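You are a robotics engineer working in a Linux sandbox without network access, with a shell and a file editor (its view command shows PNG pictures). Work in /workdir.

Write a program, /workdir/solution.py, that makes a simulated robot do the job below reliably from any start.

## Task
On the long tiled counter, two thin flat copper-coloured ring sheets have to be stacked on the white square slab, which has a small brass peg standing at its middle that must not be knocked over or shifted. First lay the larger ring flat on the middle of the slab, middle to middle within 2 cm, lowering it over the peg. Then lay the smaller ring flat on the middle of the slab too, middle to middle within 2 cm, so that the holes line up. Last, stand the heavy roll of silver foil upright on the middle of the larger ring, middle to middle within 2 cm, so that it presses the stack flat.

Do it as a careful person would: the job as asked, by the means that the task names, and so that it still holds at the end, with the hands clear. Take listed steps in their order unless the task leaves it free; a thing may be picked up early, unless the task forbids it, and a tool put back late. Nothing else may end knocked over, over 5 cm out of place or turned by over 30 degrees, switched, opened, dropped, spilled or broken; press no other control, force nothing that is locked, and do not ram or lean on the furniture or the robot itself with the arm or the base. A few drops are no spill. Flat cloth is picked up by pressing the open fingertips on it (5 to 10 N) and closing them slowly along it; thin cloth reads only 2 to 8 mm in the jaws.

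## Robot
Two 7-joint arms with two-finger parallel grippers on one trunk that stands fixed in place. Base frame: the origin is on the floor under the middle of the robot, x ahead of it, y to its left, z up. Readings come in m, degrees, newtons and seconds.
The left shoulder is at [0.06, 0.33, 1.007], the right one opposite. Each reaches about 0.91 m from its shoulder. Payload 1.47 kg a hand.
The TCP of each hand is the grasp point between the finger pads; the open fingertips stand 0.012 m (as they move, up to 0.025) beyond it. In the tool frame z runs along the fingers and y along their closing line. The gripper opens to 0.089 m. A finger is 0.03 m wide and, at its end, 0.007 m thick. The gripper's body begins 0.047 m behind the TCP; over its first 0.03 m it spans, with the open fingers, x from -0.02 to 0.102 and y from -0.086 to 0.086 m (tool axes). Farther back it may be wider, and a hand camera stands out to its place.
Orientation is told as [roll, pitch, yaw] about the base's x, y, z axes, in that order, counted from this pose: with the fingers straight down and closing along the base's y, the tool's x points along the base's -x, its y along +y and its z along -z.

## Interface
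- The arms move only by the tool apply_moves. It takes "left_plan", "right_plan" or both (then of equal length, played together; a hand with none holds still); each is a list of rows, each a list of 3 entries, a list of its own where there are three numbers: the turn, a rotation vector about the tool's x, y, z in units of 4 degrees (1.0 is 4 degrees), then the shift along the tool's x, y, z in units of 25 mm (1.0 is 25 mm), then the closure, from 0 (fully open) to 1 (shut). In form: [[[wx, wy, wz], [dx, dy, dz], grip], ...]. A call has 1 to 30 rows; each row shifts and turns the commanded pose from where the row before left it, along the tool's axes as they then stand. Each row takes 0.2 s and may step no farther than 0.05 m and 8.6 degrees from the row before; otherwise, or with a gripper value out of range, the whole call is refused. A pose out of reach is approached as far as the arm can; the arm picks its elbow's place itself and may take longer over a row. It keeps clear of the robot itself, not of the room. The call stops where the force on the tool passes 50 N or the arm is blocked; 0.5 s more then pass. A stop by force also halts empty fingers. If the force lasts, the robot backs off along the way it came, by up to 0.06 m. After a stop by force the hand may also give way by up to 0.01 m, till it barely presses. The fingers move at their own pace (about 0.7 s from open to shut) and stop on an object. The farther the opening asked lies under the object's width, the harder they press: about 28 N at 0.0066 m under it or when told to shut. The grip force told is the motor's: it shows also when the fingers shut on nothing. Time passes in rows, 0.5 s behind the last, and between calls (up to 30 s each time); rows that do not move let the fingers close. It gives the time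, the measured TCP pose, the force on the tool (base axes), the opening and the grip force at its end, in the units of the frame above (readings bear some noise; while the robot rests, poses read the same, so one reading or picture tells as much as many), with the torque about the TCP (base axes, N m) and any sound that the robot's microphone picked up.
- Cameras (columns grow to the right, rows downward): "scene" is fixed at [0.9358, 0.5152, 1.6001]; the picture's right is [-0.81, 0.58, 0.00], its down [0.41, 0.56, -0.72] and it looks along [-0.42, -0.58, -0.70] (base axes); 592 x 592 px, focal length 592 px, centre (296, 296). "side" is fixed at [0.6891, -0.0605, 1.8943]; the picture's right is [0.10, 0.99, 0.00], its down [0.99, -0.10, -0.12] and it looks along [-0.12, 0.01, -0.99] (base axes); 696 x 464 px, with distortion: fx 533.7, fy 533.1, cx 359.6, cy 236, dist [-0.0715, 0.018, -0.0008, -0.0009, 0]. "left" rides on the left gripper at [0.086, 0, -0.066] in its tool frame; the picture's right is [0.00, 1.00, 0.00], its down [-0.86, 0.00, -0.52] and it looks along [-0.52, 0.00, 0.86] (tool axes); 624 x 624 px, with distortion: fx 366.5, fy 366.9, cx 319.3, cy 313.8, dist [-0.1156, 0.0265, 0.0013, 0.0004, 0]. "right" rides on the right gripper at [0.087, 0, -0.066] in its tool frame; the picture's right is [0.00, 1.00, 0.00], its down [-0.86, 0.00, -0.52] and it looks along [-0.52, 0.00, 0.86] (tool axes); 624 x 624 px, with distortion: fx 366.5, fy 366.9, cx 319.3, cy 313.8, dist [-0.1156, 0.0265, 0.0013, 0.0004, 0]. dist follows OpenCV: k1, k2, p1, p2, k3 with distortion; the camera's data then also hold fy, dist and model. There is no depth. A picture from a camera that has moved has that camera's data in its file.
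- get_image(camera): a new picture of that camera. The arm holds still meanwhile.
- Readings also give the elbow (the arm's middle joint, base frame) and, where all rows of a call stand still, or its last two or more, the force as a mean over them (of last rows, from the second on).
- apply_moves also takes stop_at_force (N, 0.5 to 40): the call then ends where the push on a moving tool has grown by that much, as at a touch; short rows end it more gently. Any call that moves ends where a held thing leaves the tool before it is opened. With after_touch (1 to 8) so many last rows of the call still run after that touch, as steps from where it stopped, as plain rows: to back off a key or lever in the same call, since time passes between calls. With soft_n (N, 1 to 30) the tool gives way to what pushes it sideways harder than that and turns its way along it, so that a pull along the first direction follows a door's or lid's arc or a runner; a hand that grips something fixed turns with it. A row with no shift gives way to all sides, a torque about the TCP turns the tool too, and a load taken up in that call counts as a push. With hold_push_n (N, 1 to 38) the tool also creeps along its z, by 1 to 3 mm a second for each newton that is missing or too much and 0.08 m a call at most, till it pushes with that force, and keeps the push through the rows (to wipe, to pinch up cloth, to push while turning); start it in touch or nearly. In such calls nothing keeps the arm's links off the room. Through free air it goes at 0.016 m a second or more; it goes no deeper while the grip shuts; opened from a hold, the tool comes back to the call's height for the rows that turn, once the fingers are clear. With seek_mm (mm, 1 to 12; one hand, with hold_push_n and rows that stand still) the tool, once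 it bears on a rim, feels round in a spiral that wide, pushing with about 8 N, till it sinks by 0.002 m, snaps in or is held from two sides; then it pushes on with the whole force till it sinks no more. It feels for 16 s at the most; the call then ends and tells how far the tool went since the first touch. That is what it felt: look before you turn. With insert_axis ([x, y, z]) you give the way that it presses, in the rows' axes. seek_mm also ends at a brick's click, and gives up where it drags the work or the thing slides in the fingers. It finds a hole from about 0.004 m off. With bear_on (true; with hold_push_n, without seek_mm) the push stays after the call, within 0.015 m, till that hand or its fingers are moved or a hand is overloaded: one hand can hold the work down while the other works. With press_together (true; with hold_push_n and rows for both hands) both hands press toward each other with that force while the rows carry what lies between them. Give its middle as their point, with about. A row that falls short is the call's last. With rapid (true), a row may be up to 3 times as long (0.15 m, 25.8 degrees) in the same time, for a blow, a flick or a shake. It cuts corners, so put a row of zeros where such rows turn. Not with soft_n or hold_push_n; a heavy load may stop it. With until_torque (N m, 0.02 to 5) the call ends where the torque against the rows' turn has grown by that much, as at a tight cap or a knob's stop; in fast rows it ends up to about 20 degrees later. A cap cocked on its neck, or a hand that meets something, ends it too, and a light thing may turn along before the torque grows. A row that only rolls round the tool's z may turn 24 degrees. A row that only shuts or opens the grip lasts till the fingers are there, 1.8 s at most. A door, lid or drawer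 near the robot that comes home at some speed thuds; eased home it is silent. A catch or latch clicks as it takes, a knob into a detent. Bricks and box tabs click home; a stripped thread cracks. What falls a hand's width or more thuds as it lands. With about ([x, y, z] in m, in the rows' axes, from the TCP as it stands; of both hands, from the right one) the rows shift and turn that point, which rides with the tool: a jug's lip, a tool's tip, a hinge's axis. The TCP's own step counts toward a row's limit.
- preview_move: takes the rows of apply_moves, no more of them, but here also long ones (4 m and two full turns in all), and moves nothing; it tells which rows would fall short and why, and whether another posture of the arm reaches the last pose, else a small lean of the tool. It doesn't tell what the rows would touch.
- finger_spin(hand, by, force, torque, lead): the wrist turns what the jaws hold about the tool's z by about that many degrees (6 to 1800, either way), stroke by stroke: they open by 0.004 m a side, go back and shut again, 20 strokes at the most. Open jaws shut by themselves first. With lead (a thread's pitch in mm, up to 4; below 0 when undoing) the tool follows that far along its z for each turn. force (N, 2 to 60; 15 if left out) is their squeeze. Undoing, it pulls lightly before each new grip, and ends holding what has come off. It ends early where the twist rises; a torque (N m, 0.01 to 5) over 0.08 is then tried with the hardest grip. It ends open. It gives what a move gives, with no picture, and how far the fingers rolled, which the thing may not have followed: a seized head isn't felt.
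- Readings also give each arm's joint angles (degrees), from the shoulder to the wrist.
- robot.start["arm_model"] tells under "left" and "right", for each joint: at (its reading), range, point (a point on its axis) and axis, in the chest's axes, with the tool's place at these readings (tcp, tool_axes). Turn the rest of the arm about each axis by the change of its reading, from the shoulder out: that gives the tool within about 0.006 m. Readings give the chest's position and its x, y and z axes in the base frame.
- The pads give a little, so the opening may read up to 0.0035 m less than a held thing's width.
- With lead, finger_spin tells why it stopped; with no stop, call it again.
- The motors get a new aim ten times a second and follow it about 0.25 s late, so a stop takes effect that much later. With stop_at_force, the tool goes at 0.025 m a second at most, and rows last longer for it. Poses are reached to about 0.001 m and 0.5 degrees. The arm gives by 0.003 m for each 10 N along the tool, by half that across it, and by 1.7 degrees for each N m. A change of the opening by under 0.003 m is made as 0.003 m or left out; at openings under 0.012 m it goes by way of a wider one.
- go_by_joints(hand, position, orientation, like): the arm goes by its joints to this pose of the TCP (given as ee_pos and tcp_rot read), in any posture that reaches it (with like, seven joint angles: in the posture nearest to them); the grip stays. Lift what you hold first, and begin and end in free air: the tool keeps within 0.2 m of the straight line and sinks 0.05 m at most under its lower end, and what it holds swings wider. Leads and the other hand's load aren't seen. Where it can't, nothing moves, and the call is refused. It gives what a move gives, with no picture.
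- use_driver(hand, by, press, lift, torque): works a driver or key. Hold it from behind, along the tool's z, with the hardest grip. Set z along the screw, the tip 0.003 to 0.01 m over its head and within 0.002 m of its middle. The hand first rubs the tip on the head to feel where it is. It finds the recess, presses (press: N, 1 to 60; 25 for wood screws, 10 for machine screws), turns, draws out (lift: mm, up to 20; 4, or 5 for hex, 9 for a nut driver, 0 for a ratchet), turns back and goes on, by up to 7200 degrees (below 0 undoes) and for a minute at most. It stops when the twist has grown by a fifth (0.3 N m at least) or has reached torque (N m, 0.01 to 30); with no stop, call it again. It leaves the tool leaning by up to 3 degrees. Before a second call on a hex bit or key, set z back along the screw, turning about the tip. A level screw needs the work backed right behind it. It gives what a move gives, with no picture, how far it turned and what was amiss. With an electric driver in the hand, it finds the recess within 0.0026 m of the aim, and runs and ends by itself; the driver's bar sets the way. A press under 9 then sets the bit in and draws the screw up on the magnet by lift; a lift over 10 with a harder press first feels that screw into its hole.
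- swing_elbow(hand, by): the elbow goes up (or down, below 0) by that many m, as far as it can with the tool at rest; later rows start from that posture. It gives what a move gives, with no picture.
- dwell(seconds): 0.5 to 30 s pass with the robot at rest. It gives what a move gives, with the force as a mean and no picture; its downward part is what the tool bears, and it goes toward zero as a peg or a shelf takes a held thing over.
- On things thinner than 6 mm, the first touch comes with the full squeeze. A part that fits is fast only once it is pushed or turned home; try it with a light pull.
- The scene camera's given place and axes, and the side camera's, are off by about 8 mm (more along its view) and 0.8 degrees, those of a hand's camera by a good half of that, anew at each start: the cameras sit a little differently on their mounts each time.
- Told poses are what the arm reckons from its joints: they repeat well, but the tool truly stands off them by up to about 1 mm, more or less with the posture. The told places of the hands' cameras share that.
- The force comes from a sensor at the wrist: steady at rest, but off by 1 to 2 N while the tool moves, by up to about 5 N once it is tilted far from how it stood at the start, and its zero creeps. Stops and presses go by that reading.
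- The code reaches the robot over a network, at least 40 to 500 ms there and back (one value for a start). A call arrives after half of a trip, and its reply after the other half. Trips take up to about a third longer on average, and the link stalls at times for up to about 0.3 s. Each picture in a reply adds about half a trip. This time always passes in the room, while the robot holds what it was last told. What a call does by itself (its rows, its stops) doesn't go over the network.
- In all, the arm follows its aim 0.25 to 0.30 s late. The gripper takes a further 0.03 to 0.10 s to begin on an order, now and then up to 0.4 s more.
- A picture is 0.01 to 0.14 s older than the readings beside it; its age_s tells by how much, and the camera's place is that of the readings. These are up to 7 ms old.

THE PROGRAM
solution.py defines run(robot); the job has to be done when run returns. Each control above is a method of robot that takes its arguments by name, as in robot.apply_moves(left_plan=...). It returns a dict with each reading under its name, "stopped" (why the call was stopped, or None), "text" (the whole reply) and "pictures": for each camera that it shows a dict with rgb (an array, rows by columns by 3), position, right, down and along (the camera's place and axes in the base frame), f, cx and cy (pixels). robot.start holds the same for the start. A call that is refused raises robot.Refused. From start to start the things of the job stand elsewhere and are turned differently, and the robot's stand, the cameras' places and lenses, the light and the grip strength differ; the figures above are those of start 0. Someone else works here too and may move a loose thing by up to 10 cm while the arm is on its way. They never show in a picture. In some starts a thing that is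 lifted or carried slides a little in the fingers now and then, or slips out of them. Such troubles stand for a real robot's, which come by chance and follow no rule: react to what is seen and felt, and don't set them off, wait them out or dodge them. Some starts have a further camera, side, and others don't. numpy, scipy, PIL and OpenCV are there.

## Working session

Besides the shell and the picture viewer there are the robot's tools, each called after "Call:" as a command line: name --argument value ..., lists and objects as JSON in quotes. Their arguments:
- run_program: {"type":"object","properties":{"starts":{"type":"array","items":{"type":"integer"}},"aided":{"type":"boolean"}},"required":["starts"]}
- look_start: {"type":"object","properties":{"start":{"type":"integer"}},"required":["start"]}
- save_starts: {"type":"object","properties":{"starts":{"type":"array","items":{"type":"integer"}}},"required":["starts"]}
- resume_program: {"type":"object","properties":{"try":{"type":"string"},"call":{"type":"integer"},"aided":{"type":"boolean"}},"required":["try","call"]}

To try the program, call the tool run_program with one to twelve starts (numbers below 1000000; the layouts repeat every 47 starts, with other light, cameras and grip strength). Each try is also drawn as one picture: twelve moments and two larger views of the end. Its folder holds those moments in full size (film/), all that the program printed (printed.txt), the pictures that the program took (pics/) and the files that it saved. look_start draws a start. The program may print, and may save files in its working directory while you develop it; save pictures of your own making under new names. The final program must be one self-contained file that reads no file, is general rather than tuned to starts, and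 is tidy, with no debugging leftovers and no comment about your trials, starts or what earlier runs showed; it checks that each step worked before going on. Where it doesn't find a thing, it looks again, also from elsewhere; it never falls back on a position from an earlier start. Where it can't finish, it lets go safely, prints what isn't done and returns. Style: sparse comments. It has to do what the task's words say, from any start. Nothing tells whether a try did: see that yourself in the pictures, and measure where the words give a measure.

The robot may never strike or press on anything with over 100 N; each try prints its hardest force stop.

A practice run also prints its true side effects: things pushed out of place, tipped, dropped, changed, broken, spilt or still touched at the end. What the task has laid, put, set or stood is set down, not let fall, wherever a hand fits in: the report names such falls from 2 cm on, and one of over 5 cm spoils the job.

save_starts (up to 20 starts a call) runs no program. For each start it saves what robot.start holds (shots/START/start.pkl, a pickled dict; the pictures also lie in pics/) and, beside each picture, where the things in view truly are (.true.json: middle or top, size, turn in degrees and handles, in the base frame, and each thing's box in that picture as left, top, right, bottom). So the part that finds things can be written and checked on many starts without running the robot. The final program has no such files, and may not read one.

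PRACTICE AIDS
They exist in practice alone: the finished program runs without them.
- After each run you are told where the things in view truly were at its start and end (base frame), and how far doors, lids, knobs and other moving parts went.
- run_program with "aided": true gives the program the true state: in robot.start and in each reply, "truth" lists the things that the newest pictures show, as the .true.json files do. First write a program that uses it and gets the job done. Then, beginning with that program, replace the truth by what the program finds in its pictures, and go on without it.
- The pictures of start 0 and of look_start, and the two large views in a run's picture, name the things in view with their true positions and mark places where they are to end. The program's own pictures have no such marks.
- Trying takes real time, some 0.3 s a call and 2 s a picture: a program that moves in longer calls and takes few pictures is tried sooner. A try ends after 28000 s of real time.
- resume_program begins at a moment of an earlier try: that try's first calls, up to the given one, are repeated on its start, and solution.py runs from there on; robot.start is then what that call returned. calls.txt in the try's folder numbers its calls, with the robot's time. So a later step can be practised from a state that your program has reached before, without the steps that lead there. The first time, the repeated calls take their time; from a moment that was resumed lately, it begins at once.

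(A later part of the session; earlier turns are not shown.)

```bash
cd /workdir; cat src/a_vision.py src/b_arm.py
```

```text
"""Stack two copper rings and a roll of foil over the peg on the slab."""
from collections import namedtuple
from contextlib import suppress
from copy import copy
from itertools import cycle, islice

import cv2
import numpy as np
from scipy.ndimage import distance_transform_edt, gaussian_filter1d, map_coordinates
from scipy.optimize import least_squares
from scipy.spatial.transform import Rotation

Part = namedtuple('Part', 'name outer inner height')
LARGE = Part('large ring', 0.0497, 0.026, 0.003)
SMALL = Part('small ring', 0.0357, 0.010, 0.003)
ROLL = Part('foil roll', 0.050, 0.0178, 0.065)
PEG = Part('peg', 0.007, 0.0, 0.021)
PARTS = (LARGE, SMALL, ROLL)
SLAB_HALF = np.array([0.13, 0.10])
SLAB_HEIGHT = 0.012

UP = np.array([0.0, 0.0, 1.0])
DOWN = np.diag([-1.0, 1.0, -1.0])
OPEN = 0.089

# A part's place: the middle of its top face and that face's normal.
Place = namedtuple('Place', 'top normal')


class Trouble(Exception):
    """A step did not work."""


class Stuck(Trouble):
    """A step did not work, and trying it again is unlikely to help."""


def norm(v):
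    return np.linalg.norm(v, axis=-1)


def unit(v):
    return np.asarray(v, float) / max(norm(v), 1e-9)


def heading(degrees):
    return np.array([np.cos(np.radians(degrees)), np.sin(np.radians(degrees)), 0.0])


def bearing(v):
    return np.degrees(np.arctan2(v[1], v[0]))


def flat(v):
    return np.array([v[0], v[1], 0.0])


def at_height(v, z):
    return np.array([v[0], v[1], z])


def tilt_of(normal):
    return np.degrees(np.arccos(np.clip(normal[2], -1, 1)))


def axes_of(normal):
    x, y, z = normal
    return np.array([[1 - x * x / (1 + z), -x * y / (1 + z), x],
                     [-x * y / (1 + z), 1 - y * y / (1 + z), y],
                     [-x, -y, z]])


def leaning(toward, degrees):
    return UP * np.cos(np.radians(degrees)) - heading(toward) * np.sin(np.radians(degrees))


def circle(count):
    angle = np.arange(count) * 2 * np.pi / count
    return np.column_stack([np.cos(angle), np.sin(angle), 0 * angle])


# ---------------------------------------------------------------- seeing

class View:
    def __init__(self, picture):
        rgb = np.asarray(picture['rgb'], np.float32)
        self.position = np.array(picture['position'], float)
        self.axes = np.column_stack([picture['right'], picture['down'], picture['along']])
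        self.focal = np.array([picture['f'], picture.get('fy', picture['f'])], float)
        self.middle = np.array([picture['cx'], picture['cy']], float)
        self.dist = np.array(picture.get('dist', np.zeros(5)), float)
        grey = rgb.mean(axis=2)
        low, high = np.percentile(grey, [55, 90])
        white = np.median(rgb[(grey >= low) & (grey <= high)], axis=0)
        red, green, blue = np.moveaxis(rgb / white, 2, 0)
        self.grey = (red + green + blue) / 3
        self.blue = blue
        self.brown = red - blue
        self.warm = (red - blue) / (red + blue + 0.1)
        self.yellow = (green - blue - 0.6 * (red - green)) / (self.grey + 0.05)
        self.brass = (green - blue) / (green + blue + 0.05)  # without red, which is the first to burn out
        self.masked = np.zeros_like(self.grey)

    def pixels(self, local):
        depth = np.where(local[..., 2] > 0.01, local[..., 2], np.nan)
        x, y = local[..., 0] / depth, local[..., 1] / depth
        k1, k2, p1, p2, k3 = self.dist
        r = x * x + y * y
        gain = np.where(r < 3, 1 + r * (k1 + r * (k2 + r * k3)), np.nan)
        bent = [x * gain + 2 * p1 * x * y + p2 * (r + 2 * x * x), y * gain + 2 * p2 * x * y + p1 * (r + 2 * y * y)]
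        return np.nan_to_num(self.middle + self.focal * np.stack(bent, -1), nan=-99)

    def project(self, points):
        return self.pixels((points - self.position) @ self.axes)

    def sample(self, layer, points):
        return read(layer, self.project(points))

    def mask(self, ring, top):
        """Mark a known ring, so that it is not taken for a piece of another that overlaps it."""
        rims = [self.project(top + circle(48) * radius) for radius in (ring.outer + 0.002, ring.inner - 0.002)]
        if (rims[0] != -99).all():
            cv2.fillPoly(self.masked, np.int32(rims), 1)


def read(layer, pixels):
    return map_coordinates(layer, [pixels[..., 1], pixels[..., 0]], order=1, cval=np.nan)


def peaks(profiles, border):
    """Place and worth of each row's highest point, between its samples."""
    rows = np.arange(len(profiles))
    values = np.nan_to_num(profiles)
    best = values[:, border:-border].argmax(axis=1) + border
    before, top, after = (values[rows, best + k] for k in (-1, 0, 1))
    good = (top > before) & (top >= after) & np.isfinite(profiles).all(axis=1)
    return best, 0.5 * (before - after) / np.minimum(before - 2 * top + after, -1e-9), good


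def finger_outline():
    """Points on the open fingers' outline as the hand camera sees it, with the way out of the finger."""
    edges = [((-11, 0, 9.6), (11, 0, 9.6), (0, 0, 1)), ((-14, 0, 6), (-14, 0, -20), (-1, 0, 0)),
             ((16, 2.3, 8.9), (16, 5.7, 8.9), (0, 0, 1)), ((16, 7, 7), (16, 7, -5), (0, 1, 0)),
             ((16, 8.2, -10), (16, 8.2, -27), (0, 1, 0))]
    points = np.vstack([np.linspace(a, b, 10) for a, b, _ in edges]) / 1000 + [0, 0.0444, 0]
    out = np.repeat([o for _, _, o in edges], 10, axis=0)
    return np.vstack([points, points * [1, -1, 1]]), np.vstack([out, out * [1, -1, 1]])


def fit_mount(view, position, axes):
    """The hand camera's true place in the tool frame, from where it sees the open fingers."""
    points, out = finger_outline()

    def seen(x, where):
        return view.pixels((where - position - x[:3]) @ (Rotation.from_rotvec(x[3:]).as_matrix() @ axes))

    light = np.log(cv2.GaussianBlur(view.grey, (0, 0), 0.8) + 0.1)
    centre = seen(np.zeros(6), points)
    tangent = np.gradient(centre.reshape(-1, 10, 2), axis=1).reshape(-1, 2)
    across = tangent[:, ::-1] * [1, -1] / norm(tangent)[:, None]
    across *= np.sign(((seen(np.zeros(6), points + out * 0.001) - centre) * across).sum(axis=1))[:, None]
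    steps = np.arange(-9, 10) * 0.0015
    shifts = np.stack(np.meshgrid(steps, steps, steps), -1).reshape(-1, 1, 3)
    pixels = view.pixels((points - position - shifts) @ axes)
    contrast = np.nan_to_num(read(light, pixels + 4 * across) - read(light, pixels - 4 * across))
    x = np.r_[shifts[contrast.mean(axis=1).argmax(), 0], 0, 0, 0]
    for reach in (9, 7, 4):
        steps = np.arange(-reach, reach + 0.1, 0.5)
        centre = seen(x, points)
        profiles = read(view.grey, centre[:, None] + steps[:, None] * across[:, None])
        slope = gaussian_filter1d(profiles, 1.5, axis=1, order=1)
        best, fraction, good = peaks(slope, 2)
        good &= np.nan_to_num(slope).max(axis=1) > 0.03
        edge = centre + (steps[best] + 0.5 * fraction)[:, None] * across

        def misses(x):
            off = ((seen(x, points) - edge) * across).sum(axis=1)[good]
            return np.r_[off, x[:3] / 0.004, x[3:] / 0.0007]

        x = x + least_squares(lambda d: misses(x + d), np.zeros(6), loss='soft_l1', f_scale=0.7, x_scale=0.001).x
    if (abs(misses(x)[:-6]) < 1.5).sum() < 0.7 * len(points):
        return None
    return position + x[:3], Rotation.from_rotvec(x[3:]).as_matrix() @ axes


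def band_mean(layer, known, inner, outer, step):
    size = int(outer / step) + 1
    radius = np.hypot(*np.mgrid[-size:size + 1, -size:size + 1]) * step
    kernel = np.clip((outer - radius) / step + 0.5, 0, 1) * (np.clip((radius - inner) / step + 0.5, 0, 1) if inner else 1)
    kernel = (kernel / kernel.sum()).astype(np.float32)
    return cv2.filter2D(np.where(known, layer, 0).astype(np.float32), -1, kernel, borderType=cv2.BORDER_CONSTANT)


def spot(view, part, centre, half, step=0.002, normal=UP):
    """The likeliest middle of a part on a plane, and how well it matches, up to 1."""
    wide = np.add(half, part.outer + 0.03)
    a, b = np.mgrid[-wide[0]:wide[0]:step, -wide[1]:wide[1]:step]
    grid = centre + np.stack([a, b, 0 * a], -1) @ axes_of(normal).T
    pixels = view.project(grid)
    warm = read(view.warm, pixels)
    known = np.isfinite(warm)
    copper = np.clip((warm - 0.10) / 0.12, 0, 1)

    def mean(layer, inner, outer):
        return band_mean(layer, known, inner, outer, step)

    if part is PEG:
        brass = np.clip((read(view.yellow, pixels) - 0.1) / 0.2, 0, 1) * copper
        bright = np.clip(read(view.grey, pixels) / 0.6, 0, 1)
        score = mean(brass, 0, 0.007) * mean(bright, 0.018, 0.024) - 2 * mean(brass, 0.018, 0.034)
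    elif part is ROLL:
        card, grey = np.clip((warm - 0.04) / 0.1, 0, 1), read(view.grey, pixels)
        bore = np.maximum(mean(grey, 0, 0.012), mean(grey, 0, 0.005))
        dark = np.clip((0.75 - bore / np.maximum(mean(grey, 0.016, 0.020), 0.01)) / 0.2, 0, 1)
        plain = np.clip((grey - 0.1) / 0.2, 0, 1) * (1 - card)
        score = mean(card, 0.015, 0.019) * dark * mean(plain, 0.026, 0.040) ** 2
    else:
        bright = np.clip((read(view.grey, pixels) - 0.2) / 0.15, 0, 1)
        stray = copper * (1 - read(view.masked, pixels))
        score = (mean(copper * bright, part.inner + 0.003, part.outer - 0.003)
                 - 0.7 * mean(stray, max(0, part.inner - 0.012), part.inner - 0.003)
                 - mean(stray, part.outer + 0.003, part.outer + 0.010))
    score[(abs(a) > half[0]) | (abs(b) > half[1])] = -1
    best = np.unravel_index(score.argmax(), score.shape)
    return grid[best], float(score[best])


def trace(view, part, place, reach):
    """Sight lines that graze a part's rims, each with its rim's radius and depth under the top."""
    spokes = circle(90) @ axes_of(place.normal).T
    steps = np.arange(-reach - 0.002, reach + 0.002, 0.00025)
    rows, found, count = np.arange(len(spokes)), [], 0
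    for radius, out in [(part.inner, 1)] if part is ROLL else [(part.outer, 1), (part.inner, -1)]:
        wall_shows = ((view.position - place.top - radius * spokes) * spokes).sum(axis=1) * out > 0
        depth = np.where(wall_shows & (part is not ROLL), part.height, 0)
        rim = place.top - depth[:, None] * place.normal
        pixels = view.project(rim[:, None] + spokes[:, None] * (radius + out * steps)[:, None])
        warm = read(view.warm, pixels)
        if part is ROLL:
            brown = gaussian_filter1d(read(view.brown, pixels), 3, axis=1)
            best, fraction, good = peaks(brown, 8)
            good &= (warm[rows, best] > 0.2) & (brown[rows, best] > 1.1 * brown[rows, best - 8])
        else:
            blue = read(view.blue, pixels)
            best, fraction, good = peaks(gaussian_filter1d(blue, 2, axis=1, order=1), 8)
            good &= (warm[rows, best - 8] > 0.15) & (blue[rows, best + 8] > 1.25 * blue[rows, best - 8])
            good &= warm[rows, best + 8] < warm[rows, best - 8] - 0.08
        points = rim + spokes * (radius + out * (steps[best] + 0.00025 * fraction))[:, None]
        good &= view.sample(view.masked, points) == 0
        count += (~(view.sample(view.masked, rim + spokes * radius) > 0)).sum()
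        found.append(np.column_stack([points - view.position, 0 * depth + radius, depth])[good])
    return np.vstack(found), max(count, len(spokes))


def fit_part(view, part, guess, freedom=3, reach=0.006):
    """Fit a ring or the roll's core: 2 keeps it in its plane, 3 frees its height, 5 its tilt too."""
    place = guess
    for span in (reach, 0.003, 0.002):
        lines, count = trace(view, part, place, span)
        if len(lines) < 0.25 * count:
            return None
        frame = axes_of(place.normal)

        def moved(x):
            x = np.r_[x, np.zeros(5 - len(x))]
            return Place(place.top + frame @ x[:3], unit(frame @ [x[3] * 20, x[4] * 20, 1]))

        def misses(x):
            top, normal = moved(x)
            far = ((top - view.position) @ normal - lines[:, 4]) / (lines[:, :3] @ normal)
            hit = view.position + lines[:, :3] * far[:, None] + lines[:, 4:] * normal
            return np.r_[norm(hit - top) - lines[:, 3], 0.01 * x]

        fit = least_squares(misses, np.zeros(freedom), loss='cauchy', f_scale=0.0005, x_scale=0.001)
        place = moved(fit.x)
    return place if (abs(fit.fun[:-freedom]) < 0.0007).sum() > 0.33 * count else None


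def fit_perched(view, part, peg):
    """A ring that lies tilted on the peg shows only faint rims against the ring below; search for those."""
    light = np.log(cv2.GaussianBlur(view.grey, (0, 0), 0.7) + 0.05)
    cos, sin = circle(48).T[:2, :, None]
    best = np.zeros(3)
    for step in (0.002, 0.0003):
        offsets = best + np.moveaxis(np.mgrid[-20:21, -20:21, 0:1], 0, -1).reshape(-1, 1, 3) * step
        distance = np.maximum(norm(offsets), 1e-6)[..., None]
        away, tilt = offsets / distance, np.arcsin((PEG.height - 0.002) / (distance + part.outer - 0.003))
        normal = UP * np.cos(tilt) + away * np.sin(tilt)
        top = peg + offsets - UP * np.tan(tilt) * (distance - 0.003) + normal * part.height
        spokes = cos * (away * np.cos(tilt) - UP * np.sin(tilt)) + sin * np.cross(UP, away)
        score = 1
        for radius, out in ((part.outer, 0.001), (part.inner, -0.001)):
            edge = view.sample(light, top + spokes * (radius + out)) - view.sample(light, top + spokes * (radius - out))
            copper = view.sample(view.warm, top + spokes * (radius - 3 * out)) > 0.2
            score = score * (np.minimum(abs(np.nan_to_num(edge)) / 0.12, 1) * copper).mean(axis=1)
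        pick = score.argmax()
        best = offsets[pick, 0]
    return Place(top[pick, 0], normal[pick, 0]) if score[pick] > 0.6 else None


def fit_peg(view, top):
    """Slide a model of the peg until its outline lies on the edge of the brass."""
    rim = circle(48)
    model = np.vstack([rim * 0.0065 - UP * PEG.height, rim * 0.0065 - UP * 0.0075, rim * 0.0038 - UP * 0.001])
    pixels = view.project(top + model)
    hull = cv2.convexHull(pixels.astype(np.float32), returnPoints=False)[:, 0]
    if pixels.min() < 0 or len(hull) < 8:
        return None
    hull = np.r_[hull, hull[0]]
    length = np.r_[0, np.cumsum(norm(np.diff(pixels[hull], axis=0)))]
    outline = np.column_stack([np.interp(np.arange(48) * length[-1] / 48, length, axis) for axis in model[hull].T])
    pixels = view.project(top + outline)
    across = (np.roll(pixels, -1, axis=0) - np.roll(pixels, 1, axis=0))[:, ::-1] * [1, -1]
    across *= np.sign(((pixels - pixels.mean(axis=0)) * across).sum()) / norm(across)[:, None]
    brass = cv2.GaussianBlur(view.brass, (0, 0), 0.6)
    millimetre = 0.001 * view.focal[0] / norm(top - view.position)

    def contrast(shifts, width):
        pixels = view.project(top + outline + shifts[:, None])
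        reach = max(1.2, width * millimetre) * across
        return np.nan_to_num(read(brass, pixels - reach) - read(brass, pixels + reach))

    best = np.zeros(3)
    for step, width in ((0.0008, 1.1), (0.0001, 0.7)):
        shifts = best + np.moveaxis(np.mgrid[-12:13, -12:13, 0:1], 0, -1).reshape(-1, 3) * step
        best = shifts[contrast(shifts, width).mean(axis=1).argmax()]
    return top + best if (contrast(best[None], 1.3) > 0.05).mean() > 0.6 else None


def slide_to(view, point, z):
    return view.position + (point - view.position) * (z - view.position[2]) / (point[2] - view.position[2])


def slab_turn(views, middle):
    """The bearing of the slab's long side, from the edges that the pictures show round its middle."""
    along = np.linspace(-0.9, 0.9, 19)[:, None, None]
    across = np.arange(-0.02, 0.021, 0.002)[None, :, None]

    def contrast(view, turn):
        total = 0
        for side in range(4):
            out, way = heading(turn + 90 * side), heading(turn + 90 * side + 90)
            points = middle + out * (SLAB_HALF[side % 2] + across) + way * SLAB_HALF[1 - side % 2] * along
            step = -np.diff(view.sample(view.grey, points), axis=1)
            total += np.clip(np.nan_to_num(step), -0.04, 0.04).mean(axis=0).max()
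        return total

    return max(range(0, 180, 2), key=lambda turn: sum(contrast(view, turn) for view in views))


def looks_bare(view, points):
    return (view.sample(view.grey, points) > 0.6) & (abs(view.sample(view.warm, points)) < 0.12)


# ---------------------------------------------------------------- moving

SHOULDERS = {'left': np.array([0.06, 0.33, 1.007]), 'right': np.array([0.06, -0.33, 1.007])}


class Pose(namedtuple('Pose', 'at yaw up')):
    """A tool pose: the TCP, the unwrapped turn, and the direction opposite to the fingers."""

    @property
    def axes(self):
        c, s, _ = heading(self.yaw)
        return axes_of(self.up) @ np.array([[c, -s, 0], [s, c, 0], [0, 0, 1]]) @ DOWN

    def points(self, local):
        return self.at + local @ self.axes.T

    def shifted(self, by):
        return self._replace(at=self.at + by)

    def back(self, distance):
        return self.shifted(self.up * distance)

    def distance(self, other):
        return norm(self.at - other.at) + abs(self.yaw - other.yaw) / 2000

    def toward(self, goal, step, turn):
        angle = abs(goal.yaw - self.yaw) + np.degrees(norm(goal.up - self.up)) * 1.1
        count = max(1, int(np.ceil(max(norm(goal.at - self.at) / step, angle / turn))))
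        return [Pose(self.at + (goal.at - self.at) * t, self.yaw + (goal.yaw - self.yaw) * t,
                     unit(self.up + (goal.up - self.up) * t)) for t in np.arange(1, count + 1) / count]


def pose_with(local, point, yaw, up):
    """The pose that brings a point of the tool frame to a point of the room."""
    return Pose(point - Pose(0, yaw, up).axes @ local, yaw, up)


def tip_length(opening):
    """The fingers swing on links, so their tips move out as they close."""
    return np.sqrt(0.055 ** 2 - (opening / 2 - 0.009) ** 2) - 0.030


def azimuth(hand, point):
    return bearing(point - SHOULDERS[hand])


def wrist_joint(hand, pose):
    """The last bending joint, from the shoulder; it lies off the tool's axis."""
    flange = pose.back(0.247).at - SHOULDERS[hand]
    return flange - 0.076 * unit(flange - (flange @ pose.up) * pose.up)


def forearm_points(hand, pose):
    joint, side = wrist_joint(hand, pose), heading(azimuth(hand, pose.at) + 90)
    belly = [side * 0.035 - UP * 0.028, -UP * 0.045, -side * 0.035 - UP * 0.028]
    return np.vstack([SHOULDERS[hand] + joint * share + belly for share in np.arange(0.6, 1.06, 0.05)])


def reach_left(hand, pose):
    return 0.6489 - norm(wrist_joint(hand, pose))


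def reaches(hand, *poses, spare=0.006):
    return all(reach_left(hand, pose) > spare and 30 < azimuth(hand, pose.at) - pose.yaw < 330 for pose in poses)


class Arm:
    def __init__(self, robot, name):
        self.robot, self.name, self.state = robot, name, robot.start
        self.opening = OPEN
        self.grip, self.lost, self.origin = None, None, None
        self.senses = np.sign(np.array(robot.start['arm_model'][name]['axis'])[:, 2])
        wrist_roll = self.senses[-1] * self.reading('joint angles')[-1]
        self.pose = self.measured(azimuth(name, self.reading('ee_pos')) - 180 + wrist_roll)
        self.mount_error = None

    def reading(self, key):
        return np.array(self.state[f'{self.name}_{key}'], float)

    @property
    def width(self):
        return float(self.reading('gripper_width'))

    @property
    def twist(self):
        """How far the shoulder is turned from the hand; much of it brings the joint to its stop on a long reach."""
        return abs(self.senses[0] * self.reading('joint angles')[0] - azimuth(self.name, self.pose.at))

    def untwist(self):
        like = self.reading('joint angles') * [0, 0, 0, 1, 0, 1, 1]
        like[0] = self.senses[0] * azimuth(self.name, self.pose.at)
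        with suppress(self.robot.Refused):
            self.state = self.robot.go_by_joints(hand=self.name, position=self.reading('ee_pos').tolist(),
                                                 orientation=self.reading('tcp_rot').tolist(), like=like.tolist())
            self.pose = self.measured()

    def measured(self, near_yaw=None):
        near_yaw = self.pose.yaw if near_yaw is None else near_yaw
        turned = Rotation.from_euler('xyz', self.reading('tcp_rot'), degrees=True).as_matrix()
        yaw = bearing(axes_of(turned[:, 2]).T @ turned[:, 0])
        return Pose(self.reading('ee_pos'), near_yaw + (yaw - near_yaw + 180) % 360 - 180, turned[:, 2])

    def view_of(self, picture):
        """The picture with its camera's place corrected by the mounting error, once that is known."""
        view, tool = View(picture), self.measured()
        if self.mount_error is None and self.width > OPEN - 0.001:
            position, axes = (view.position - tool.at) @ tool.axes, tool.axes.T @ view.axes
            fitted = fit_mount(view, position, axes)
            self.mount_error = fitted and ((fitted[0] - position) @ axes, axes.T @ fitted[1])
        if self.mount_error:
            view.position, view.axes = view.position + view.axes @ self.mount_error[0], view.axes @ self.mount_error[1]
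        return view

    def look(self):
        return self.view_of(self.robot.get_image(camera=self.name)['pictures'][self.name])

    def move(self, *goals, step=0.04, turn=8.0, guard=None, opening=None, pressing=False, **options):
        """Go through the goals; with a guard in newtons, tell whether a touch ended the move."""
        path = [self.pose]
        for goal in goals:
            path += path[-1].toward(goal, step, turn)
        openings = np.linspace(self.opening, self.opening if opening is None else opening, len(path))
        rows = [[(Rotation.from_matrix(a.axes.T @ b.axes).as_rotvec(degrees=True) / 4).tolist(),
                 (a.axes.T @ (b.at - a.at) / 0.025).tolist(), float(np.clip(1 - width / OPEN, 0, 1))]
                for a, b, width in zip(path, path[1:], openings[1:])]
        if guard:
            options['stop_at_force'] = guard
        for first in range(0, len(rows), 30):
            last = min(first + 30, len(rows))
            try:
                self.state = self.robot.apply_moves(**{f'{self.name}_plan': rows[first:last]}, **options)
            except self.robot.Refused as refusal:
                raise Trouble(f'a move was refused: {refusal}') from refusal
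            self.opening = openings[last]
            stopped = self.state['stopped']
            short = self.follow(path[first:last + 1], stopped, pressing)
            if stopped and 'left the tool' in stopped:
                if self.grip:
                    self.grip, self.lost = None, self.grip
                    raise Trouble('it slipped out of the fingers')
                return self.move(*goals[-1:], step=step, turn=turn, guard=guard, opening=opening, pressing=pressing)
            if stopped and guard:
                return True
            if stopped or short:
                raise Trouble(f'the {self.name} arm did not get there: {stopped or "out of reach"}')
        return False

    def follow(self, path, stopped, pressing):
        """Rows count from the commanded pose, which is steadier than its reading: keep track of it."""
        aim = path[-1]
        actual = self.measured((path[0].yaw + aim.yaw) / 2)
        if stopped:
            aim = min((pose for a, b in zip(path, path[1:]) for pose in [a] + a.toward(b, 0.0002, 0.2)), key=actual.distance)
        miss = norm(actual.at - aim.at)
        askew = abs(actual.yaw - aim.yaw) > 1.5 or norm(actual.up - aim.up) > 0.025
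        self.pose = actual if not pressing and (miss > 0.003 or askew) else aim
        return not pressing and miss > 0.015

    def shift(self, by, **options):
        return self.move(self.pose.shifted(by), **options)

    def rub(self, by, force):
        self.shift(by, step=0.004, hold_push_n=force, insert_axis=(-UP @ self.pose.axes).tolist())
        self.pose = self.measured()

    def set_fingers(self, opening, rows=1):
        self.move(*[self.pose] * rows, opening=opening, pressing=True)

    def settle_on(self, goal):
        self.move(goal, step=0.012)
        miss = goal.at - self.measured().at
        if norm(miss) > 0.001:
            self.shift(0.6 * miss)
        if norm(flat(goal.at - self.measured().at)) > 0.003:
            raise Trouble(f'the {self.name} arm did not quite get there')
```

```bash
cd /workdir; cat src/c_plan.py
```

```text
# ---------------------------------------------------------------- planning

# How a part lies in the hand: the opening, and its top's middle and normal in the tool frame.
Grip = namedtuple('Grip', 'part opening top normal')
Grasp = namedtuple('Grasp', 'cost hand grip pose')
Delivery = namedtuple('Delivery', 'cost lean beside over')
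Relay = namedtuple('Relay', 'hand grip pose end')
Drag = namedtuple('Drag', 'hand opening pose end hooked')

HELD_WIDTH = {LARGE: (0.019, 0.032), SMALL: (0.063, 0.074), ROLL: (0.031, 0.043)}
STANDOFF = {LARGE: 0.014, SMALL: 0.014, ROLL: 0.045}
HEADROOM = {LARGE: 0.006, SMALL: 0.006, ROLL: 0.024}
SPINS = range(45, 316, 15)


def grips_for(part, lean=0):
    """The small ring is pinched across; the others by their wall, with one finger in the hole."""
    if part is SMALL:
        return [Grip(part, 0.079, np.array([0, 0, tip_length(0.079) - part.height]), -UP)]
    if part is LARGE:
        opening, offset, depth = 0.042, 0.036, tip_length(0.042) - part.height
    else:
        opening, offset, depth = roll_opening(lean), 0.032, -0.013
    return [Grip(part, opening, np.array([0, side * offset, depth]), -UP) for side in (1, -1)]


def roll_opening(lean):
    """The opening that leaves the inner finger free in the core of the upright roll."""
    return min(OPEN, 0.057 + 0.094 * np.tan(np.radians(lean)))


def outward_spin(grip):
    """The turn of the hand with which leaning gains most reach and tips the part onto its near edge."""
    return 180 if grip.part is SMALL else 90 if grip.top[1] > 0 else 270


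def hand_points(opening):
    half, tip = opening / 2, tip_length(opening)
    knuckle = max(half + 0.042, 0.06)
    boxes = [((-0.016, 0, 0.016), (half, half + 0.007 + 0.36 * up), (tip - up,)) for up in (0, 0.02, 0.04)] + [
             ((-0.02, 0.02), (0.015, 0.045, knuckle), (-0.047, -0.077)),
             ((-0.04, 0, 0.04), (0, 0.03, 0.06), (-0.08, -0.12, -0.16, -0.2)),
             ((0.06, 0.102), (0, 0.025), (-0.047, -0.08))]
    points = np.vstack([np.stack(np.meshgrid(*box), -1).reshape(-1, 3) for box in boxes])
    return np.vstack([points, points * [1, -1, 1]])


def underside(grip):
    across = axes_of(-grip.normal)
    return grip.top - grip.normal * grip.part.height + circle(24) @ across.T * grip.part.outer


def loaded_points(grip):
    return np.vstack([hand_points(grip.opening), underside(grip)])


def carrying(grip, bottom, yaw, normal=UP):
    """The pose that holds a part with the middle of its underside at bottom."""
    up = unit(2 * normal - Pose(0, yaw, normal).axes @ grip.normal)
    return pose_with(grip.top - grip.normal * grip.part.height, bottom, yaw, up)


def lowest_at(pose, grip, z):
    return pose.shifted(UP * (z - pose.points(loaded_points(grip))[:, 2].min()))


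class Bench:
    """What is known of the counter, and the plans that follow from it."""

    def __init__(self):
        self.counter = None
        self.turn = 0
        self.places = {}
        self.stack = []
        self.tried = []
        self.grid = np.moveaxis(np.mgrid[0.34:0.95:0.01, -0.7:0.7:0.01, 0:1], 0, -1)[:, :, 0]
        self.bare = np.zeros(self.grid.shape[:2], bool)

    @property
    def slab(self):
        return self.counter + SLAB_HEIGHT

    @property
    def peg(self):
        return at_height(self.places[PEG].top, self.slab + PEG.height)

    @property
    def stack_top(self):
        return self.slab + sum(part.height for part in self.stack)

    def set_counter(self, z):
        rise, self.counter = z - self.counter, z
        self.places = {part: Place(top + UP * rise, normal) for part, (top, normal) in self.places.items()}

    def off_slab(self, points):
        local = (points - self.peg) @ np.column_stack([heading(self.turn), heading(self.turn + 90)])
        return norm(np.maximum(abs(local) - SLAB_HALF, 0))

    def support(self, points):
        rings = sum(part.height * (norm((points - self.places[part].top)[..., :2]) < part.outer) for part in self.stack)
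        return np.where(self.off_slab(points) > 0, self.counter, self.slab + rings)

    def resting(self, part, point):
        """How a part comes to lie over a point: on the lowest plane that nothing sticks through."""
        disc = np.vstack([circle(36) * radius for radius in np.linspace(0, part.outer, 9)])
        slopes = np.vstack([circle(24) * slope for slope in np.arange(0, 0.3, 0.015)])
        heights = (self.support(point + disc) - slopes @ disc.T).max(axis=1)
        normal = unit(UP - slopes[heights.argmin()])
        return Place(at_height(point, heights.min()) + normal * part.height, normal)

    def nearest_rest(self, part, seen):
        shifts = np.vstack([circle(1 + 6 * k) * 0.003 * k for k in range(4)])
        rests = [self.resting(part, seen.top - seen.normal * part.height + shift) for shift in shifts]
        return min(rests, key=lambda rest: norm(np.r_[rest.top - seen.top, 0.06 * (rest.normal - seen.normal)]))

    def gap(self, points, *ignore):
        """The least sideways distance from the points to anything that is as high as they are."""
        gaps = [0.1]
        if 'slab' not in ignore:
            gaps.append(self.off_slab(points[points[:, 2] < self.slab + 0.003]).min(initial=0.1))
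        for part, place in self.places.items():
            if part not in ignore:
                low = points[points[:, 2] < place.top[2] + (0.008 if part is ROLL else 0.002)]
                gaps.append(norm(low[:, :2] - place.top[:2]).min(initial=1) - part.outer)
        return min(gaps)

    def path_gap(self, hand, poses, shape, *ignore):
        path = poses[:1] + [pose for a, b in zip(poses, poses[1:]) for pose in a.toward(b, 0.015, 12)]
        if not reaches(hand, *path, spare=min(0.003, reach_left(hand, poses[0]) - 0.001)):
            return -1
        low_arm = [forearm_points(hand, pose) for pose in path if tilt_of(pose.up) > 45]
        return self.gap(np.vstack([pose.points(shape) for pose in path] + low_arm), *ignore)

    def lookout(self, hand, point, yaw):
        """A pose clear of everything from which the hand's camera sees the point."""
        for lean in range(0, 66, 3):
            up = leaning(azimuth(hand, point), lean)
            height = max(0.085, self.counter + 0.125 - point[2])
            pose = pose_with(np.array([0.02, 0, height / up[2]]), point, yaw, up)
            if reaches(hand, pose, spare=0.012):
                return pose
        return None

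    def grasps(self, hand, part, place, lean=0):
        """The roomiest grasp for each way of gripping; leaning, the fingers tip the part as they close."""
        toward = azimuth(hand, place.top)
        ignore = (part, 'slab', *self.stack) if place.top[2] - part.height > self.counter + 0.003 else (part,)
        top, up = place
        if lean:
            rim, up = heading(toward) * part.outer + UP * part.height, leaning(toward, lean)
            top = top - rim + axes_of(up) @ rim
        found = []
        for grip in grips_for(part, lean):
            shape, options = hand_points(grip.opening), []
            for spin in [outward_spin(grip)] if lean else SPINS:
                pose = pose_with(grip.top, top, toward - spin, up)
                near = pose.back(STANDOFF[part])
                above = reaches(hand, pose, near) and self.lookout(hand, place.top, pose.yaw)
                gap = self.path_gap(hand, [above, near, pose], shape, *ignore) if above else -1
                if gap > 0.005:
                    cost = abs(spin - outward_spin(grip)) / 1000 - 10 * min(gap, 0.03) + 200 * self.dip(pose, grip)
                    repeats = sum(pose.distance(earlier) < 0.025 for earlier in self.tried)
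                    options.append(Grasp(cost + 0.2 * repeats, hand, grip, pose))
            found += sorted(options, key=lambda option: option.cost)[:1]
        return sorted(found, key=lambda option: option.cost)

    def dip(self, pose, grip):
        """How far the closing fingertips would have to dip into what lies under them; below zero there is room."""
        tips = pose.points(hand_points(grip.opening - 0.005))
        return max(-0.003, (self.support(tips) - tips[:, 2]).max())

    def over_peg(self, hand, grip, yaw, lean):
        """A part that is set down leaning slips back as it rights itself, so it is held a little beyond the peg."""
        part, toward, slope = grip.part, azimuth(hand, self.peg), np.sin(np.radians(lean))
        bottom = self.peg + UP * (HEADROOM[part] + part.inner * slope) + heading(toward) * 0.3 * part.height * slope
        pose = carrying(grip, bottom, yaw, leaning(toward, lean))
        room_for_finger = 0.008 * unit(flat(pose.at - bottom)) * (part is LARGE)
        return pose.shifted(room_for_finger)

    def deliveries(self, hand, grip, start=None):
        """Poses beside and over the peg, the handiest first; the hand leans only as far as its reach demands."""
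        part, toward, shape = grip.part, azimuth(hand, self.peg), loaded_points(grip)
        found = []
        for lean in range(0, 33):
            for spin in [outward_spin(grip) + k for k in (0, -10, 10)] if lean else SPINS:
                over = self.over_peg(hand, grip, toward - spin, lean)
                beside = over.shifted(heading(over.yaw) * (part.outer + 0.022))
                down = lowest_at(over, grip, self.stack_top + 0.004)
                poses = [self.low(beside, grip), beside, over, down, down.back(STANDOFF[part])]
                if reaches(hand, *poses) and self.path_gap(hand, poses, shape, part, PEG, *self.stack) > 0.008:
                    effort = 2 * norm(beside.at - start.at) + abs(over.yaw - start.yaw) / 1000 if start else 0
                    found.append(Delivery(effort + lean / 20, lean, beside, over))
            if found:
                break
        return sorted(found, key=lambda delivery: delivery.cost)

    def delivery(self, hand, grip, start):
        """The best delivery that there is a low way to, and that way."""
        for delivery in self.deliveries(hand, grip, start)[:8]:
            route = self.route(hand, grip, self.low(start, grip), self.low(delivery.beside, grip))
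            if route:
                return delivery._replace(cost=delivery.cost + 0.1 * len(route)), route
        return None

    def low(self, pose, grip):
        """The pose at carrying height: a ring has little way to fall, the roll has room to sag."""
        return lowest_at(pose, grip, self.slab + 0.03 if grip.part is ROLL else self.stack_top + 0.007)

    def way_out(self, pose, grip):
        """Up to carrying height, away from what the part is touching; from on or round the peg, by way of above it."""
        part, away = grip.part, flat(pose.points(grip.top) - self.peg)
        if norm(away) > part.outer + 0.012:
            low, shape = self.low(pose, grip), loaded_points(grip)
            nudged = [low] + [low.shifted(way) for way in circle(12) * 0.01]
            return [max(nudged, key=lambda pose: min(0.007, self.gap(pose.points(shape), part)))]
        round_peg = norm(away) < part.inner
        eased = pose.shifted(UP * 0.003 + (-0.2 * away if round_peg else 0.003 * unit(away)))
        high = lowest_at(eased, grip, self.peg[2] + HEADROOM[part])
        out = high.shifted((heading(180) if round_peg else unit(away)) * (part.outer + 0.022) - away)
        return [eased, high, out, self.low(out, grip)]

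    def route(self, hand, grip, start, goal):
        """A low way round the roll and the peg; the roomiest one if none is roomy enough."""
        sagged = underside(grip) + [0, 0, 0.02 * (grip.part is ROLL)]
        shape, ignore = np.vstack([loaded_points(grip), sagged]), (grip.part,)
        detours = [at_height(np.add(start.at, goal.at) / 2 + radius * way, 0)
                   for radius in (0.04, 0.08, 0.12, 0.16, 0.22) for way in circle(12)]
        detours.sort(key=lambda via: norm(flat(via - start.at)) + norm(flat(via - goal.at)))
        routes = [[goal]] + [[self.low(Pose(via, yaw, up), grip), goal] for via in detours
                             for yaw, up in (((start.yaw + goal.yaw) / 2, unit(start.up + goal.up)), start[1:], goal[1:])]
        wanted = min(0.02, 0.9 * min(self.gap(end.points(shape), *ignore) for end in (start, goal)))
        best_gap, best = 0.003, None
        for route in routes:
            gap = self.path_gap(hand, [start] + route, shape, *ignore)
            if gap > best_gap:
                best_gap, best = gap, route
                if gap >= wanted:
                    break
        return best

    def rest_pose(self, grip, pose, origin):
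        """The first pose on the way back to the origin in which the part would lie on the bare counter."""
        for back in [pose] + pose.toward(origin, 0.01, 5):
            rim = at_height(back.points(grip.top), self.counter) + circle(24) * grip.part.outer
            if self.gap(rim, grip.part) > 0.015:
                return back._replace(up=origin.up)
        return origin

    def note_bare(self, view):
        self.bare |= looks_bare(view, self.grid + UP * self.counter)
        for place in self.places.values():
            self.bare |= norm((self.grid - place.top)[..., :2]) < 0.06

    def free_spots(self, part, reach=0.72):
        """Bare places on the counter, the nearest to the part first."""
        top_only = self.bare & np.pad(self.bare, ((4, 0), (0, 0)))[:-4]  # the front face looks like the top
        roomy = distance_transform_edt(np.pad(top_only, 1))[1:-1, 1:-1] * 0.01 > part.outer + 0.03
        spots = self.grid[::2, ::2][roomy[::2, ::2]] + UP * self.counter
        for centre in spots[np.argsort(norm(spots - self.places[part].top))]:
            near = min(norm(flat(centre - shoulder)) for shoulder in SHOULDERS.values()) < reach
            if near and self.gap(centre + circle(24) * part.outer, part) > 0.025:
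                yield Place(centre + UP * part.height, UP)

    def best_stacking(self, hands, part, place, lean=0):
        options = []
        for hand in hands:
            for grasp in self.grasps(hand, part, place, lean):
                way = self.way_out(grasp.pose, grasp.grip)
                plan = reaches(hand, *way, spare=0) and self.delivery(hand, grasp.grip, way[-1])
                if plan:
                    options.append(grasp._replace(cost=grasp.cost + plan[0].cost))
        return min(options, key=lambda option: option.cost, default=None)

    def usable(self, hands, part, place, to_stack=True):
        """Whether one of the hands can take the part from there, with reach to spare."""
        for hand in hands:
            farther = place._replace(top=place.top + heading(azimuth(hand, place.top)) * 0.02)
            if self.grasps(hand, part, farther) and (not to_stack or self.best_stacking([hand], part, place)):
                return True
        return False

    def placers(self, part):
        """The hands that can put the part over the peg with little or the least lean."""
        plans = {hand: [plan for grip in grips_for(part) for plan in self.deliveries(hand, grip)] for hand in SHOULDERS}
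        leans = {hand: min(plan.lean for plan in plans[hand]) for hand in plans if plans[hand]}
        return [hand for hand in sorted(leans, key=leans.get) if leans[hand] <= max(6, min(leans.values()) + 2)]

    def relay(self, grasp, takers):
        """Where to set a part down for the other hand."""
        _, hand, grip, start = grasp
        for place in self.free_spots(grip.part):
            if self.usable(takers, grip.part, place):
                toward = azimuth(hand, place.top)
                for spin in sorted(SPINS, key=lambda spin: abs(toward - spin - start.yaw))[:10]:
                    pose = pose_with(grip.top, place.top, toward - spin, UP)
                    poses = [pose.back(max(0.03, STANDOFF[grip.part])), pose]
                    if (reaches(hand, *poses) and self.path_gap(hand, poses, hand_points(grip.opening), grip.part) > 0.015
                            and self.route(hand, grip, self.way_out(start, grip)[-1], self.low(pose, grip))):
                        return Relay(hand, grip, start, pose)
        return None

    def fingertip_at(self, hand, part, point, opening, side=0):
        """The least leaning pose that sets the corner of a fingertip on a point of a ring."""
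        top = self.places[part].top
        toward, corner = azimuth(hand, top), np.array([-0.015, side, tip_length(opening)])
        ignore = (part, 'slab') if self.support(top) > self.counter else (part,)
        for lean in range(25, 64, 2):
            pose = pose_with(corner, point, toward - 180, leaning(toward, lean))
            above = reaches(hand, pose, pose.shifted(UP * 0.014)) and self.lookout(hand, top, pose.yaw)
            if above:
                gap = self.path_gap(hand, [above, pose.shifted(UP * 0.014), pose], hand_points(opening), *ignore)
                return pose if gap > 0.005 else None
        return None

    def hooks(self, part):
        top = self.places[part].top
        opening, sides = (0.014, [0]) if part is LARGE else (0.042, [0.0245, -0.0245])
        found = [(hand, opening, pose) for hand in SHOULDERS for side in sides
                 if (pose := self.fingertip_at(hand, part, at_height(top, self.support(top)), opening, side))]
        return sorted(found, key=lambda hook: tilt_of(hook[2].up))

    def pulls(self, part, places):
        """The straight pulls, with a fingertip in a ring's hole, that bring it to any of the places."""
        top, hooks = self.places[part].top, self.hooks(part)
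        rim = at_height(top, self.counter) + circle(24) * part.outer
        room = min(0.012, 0.8 * self.gap(rim, part))
        for place in places if hooks else []:
            way = flat(place.top - top)
            if min(self.gap(rim + way * t, part) for t in np.linspace(0, 1, 16)) < room:
                continue
            for hand, opening, start in hooks:
                end = start.shifted(way + unit(way) * (part.inner - 0.005 - opening / 2 * (part is LARGE)))
                poses = [start, end, end.shifted(UP * 0.014), self.lookout(hand, place.top, end.yaw)]
                if poses[-1] and self.path_gap(hand, poses, hand_points(opening), part) > 0.008:
                    yield place, Drag(hand, opening, start, end, hooked=True)
                    break

    def drag(self, part, takers, to_stack):
        pulls = self.pulls(part, self.free_spots(part))
        return next((pull for place, pull in pulls if self.usable(takers, part, place, to_stack)), None)

    def sidestep(self, part):
        """A first pull round something, to where a straight one can follow."""
        then = copy(self)
        for place, pull in islice(self.pulls(part, self.free_spots(part, 0.86)), 0, 40, 4):
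            then.places = {**self.places, part: place}
            if norm(place.top - self.places[part].top) > 0.04 and then.drag(part, SHOULDERS, False):
                return pull
        return None

    def tug(self, part):
        """For a ring whose hole is out of reach: a short pull with the fingertips pressed on its near rim."""
        top = self.places[part].top
        for hand in SHOULDERS:
            inward = -heading(azimuth(hand, top))
            start = self.fingertip_at(hand, part, top + inward * (part.outer - 0.008), 0.014)
            if start and tilt_of(start.up) > 35:
                end = start.shifted(inward * 0.04)
                if self.path_gap(hand, [start, end], hand_points(0.014), part) > 0.008:
                    return Drag(hand, 0.014, start, end, hooked=False)
        return None

    def next_step(self, part):
        """The grasp for stacking the part, or else a relay or a drag that brings it within reach."""
        place, placers = self.places[part], self.placers(part)
        others = [hand for hand in SHOULDERS if hand not in placers]
        for lean in (0, 4, 8, 12, 16) if part is ROLL else (0,):
            relays = (self.relay(grasp, placers) for hand in others for grasp in self.grasps(hand, part, place, lean))
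            step = (self.best_stacking(placers, part, place, lean) or next(filter(None, relays), None)
                    or self.best_stacking(others, part, place, lean))
            if step:
                return step
        if part is ROLL:
            return None
        return self.drag(part, placers, True) or self.drag(part, others, False) or self.sidestep(part) or self.tug(part)
```

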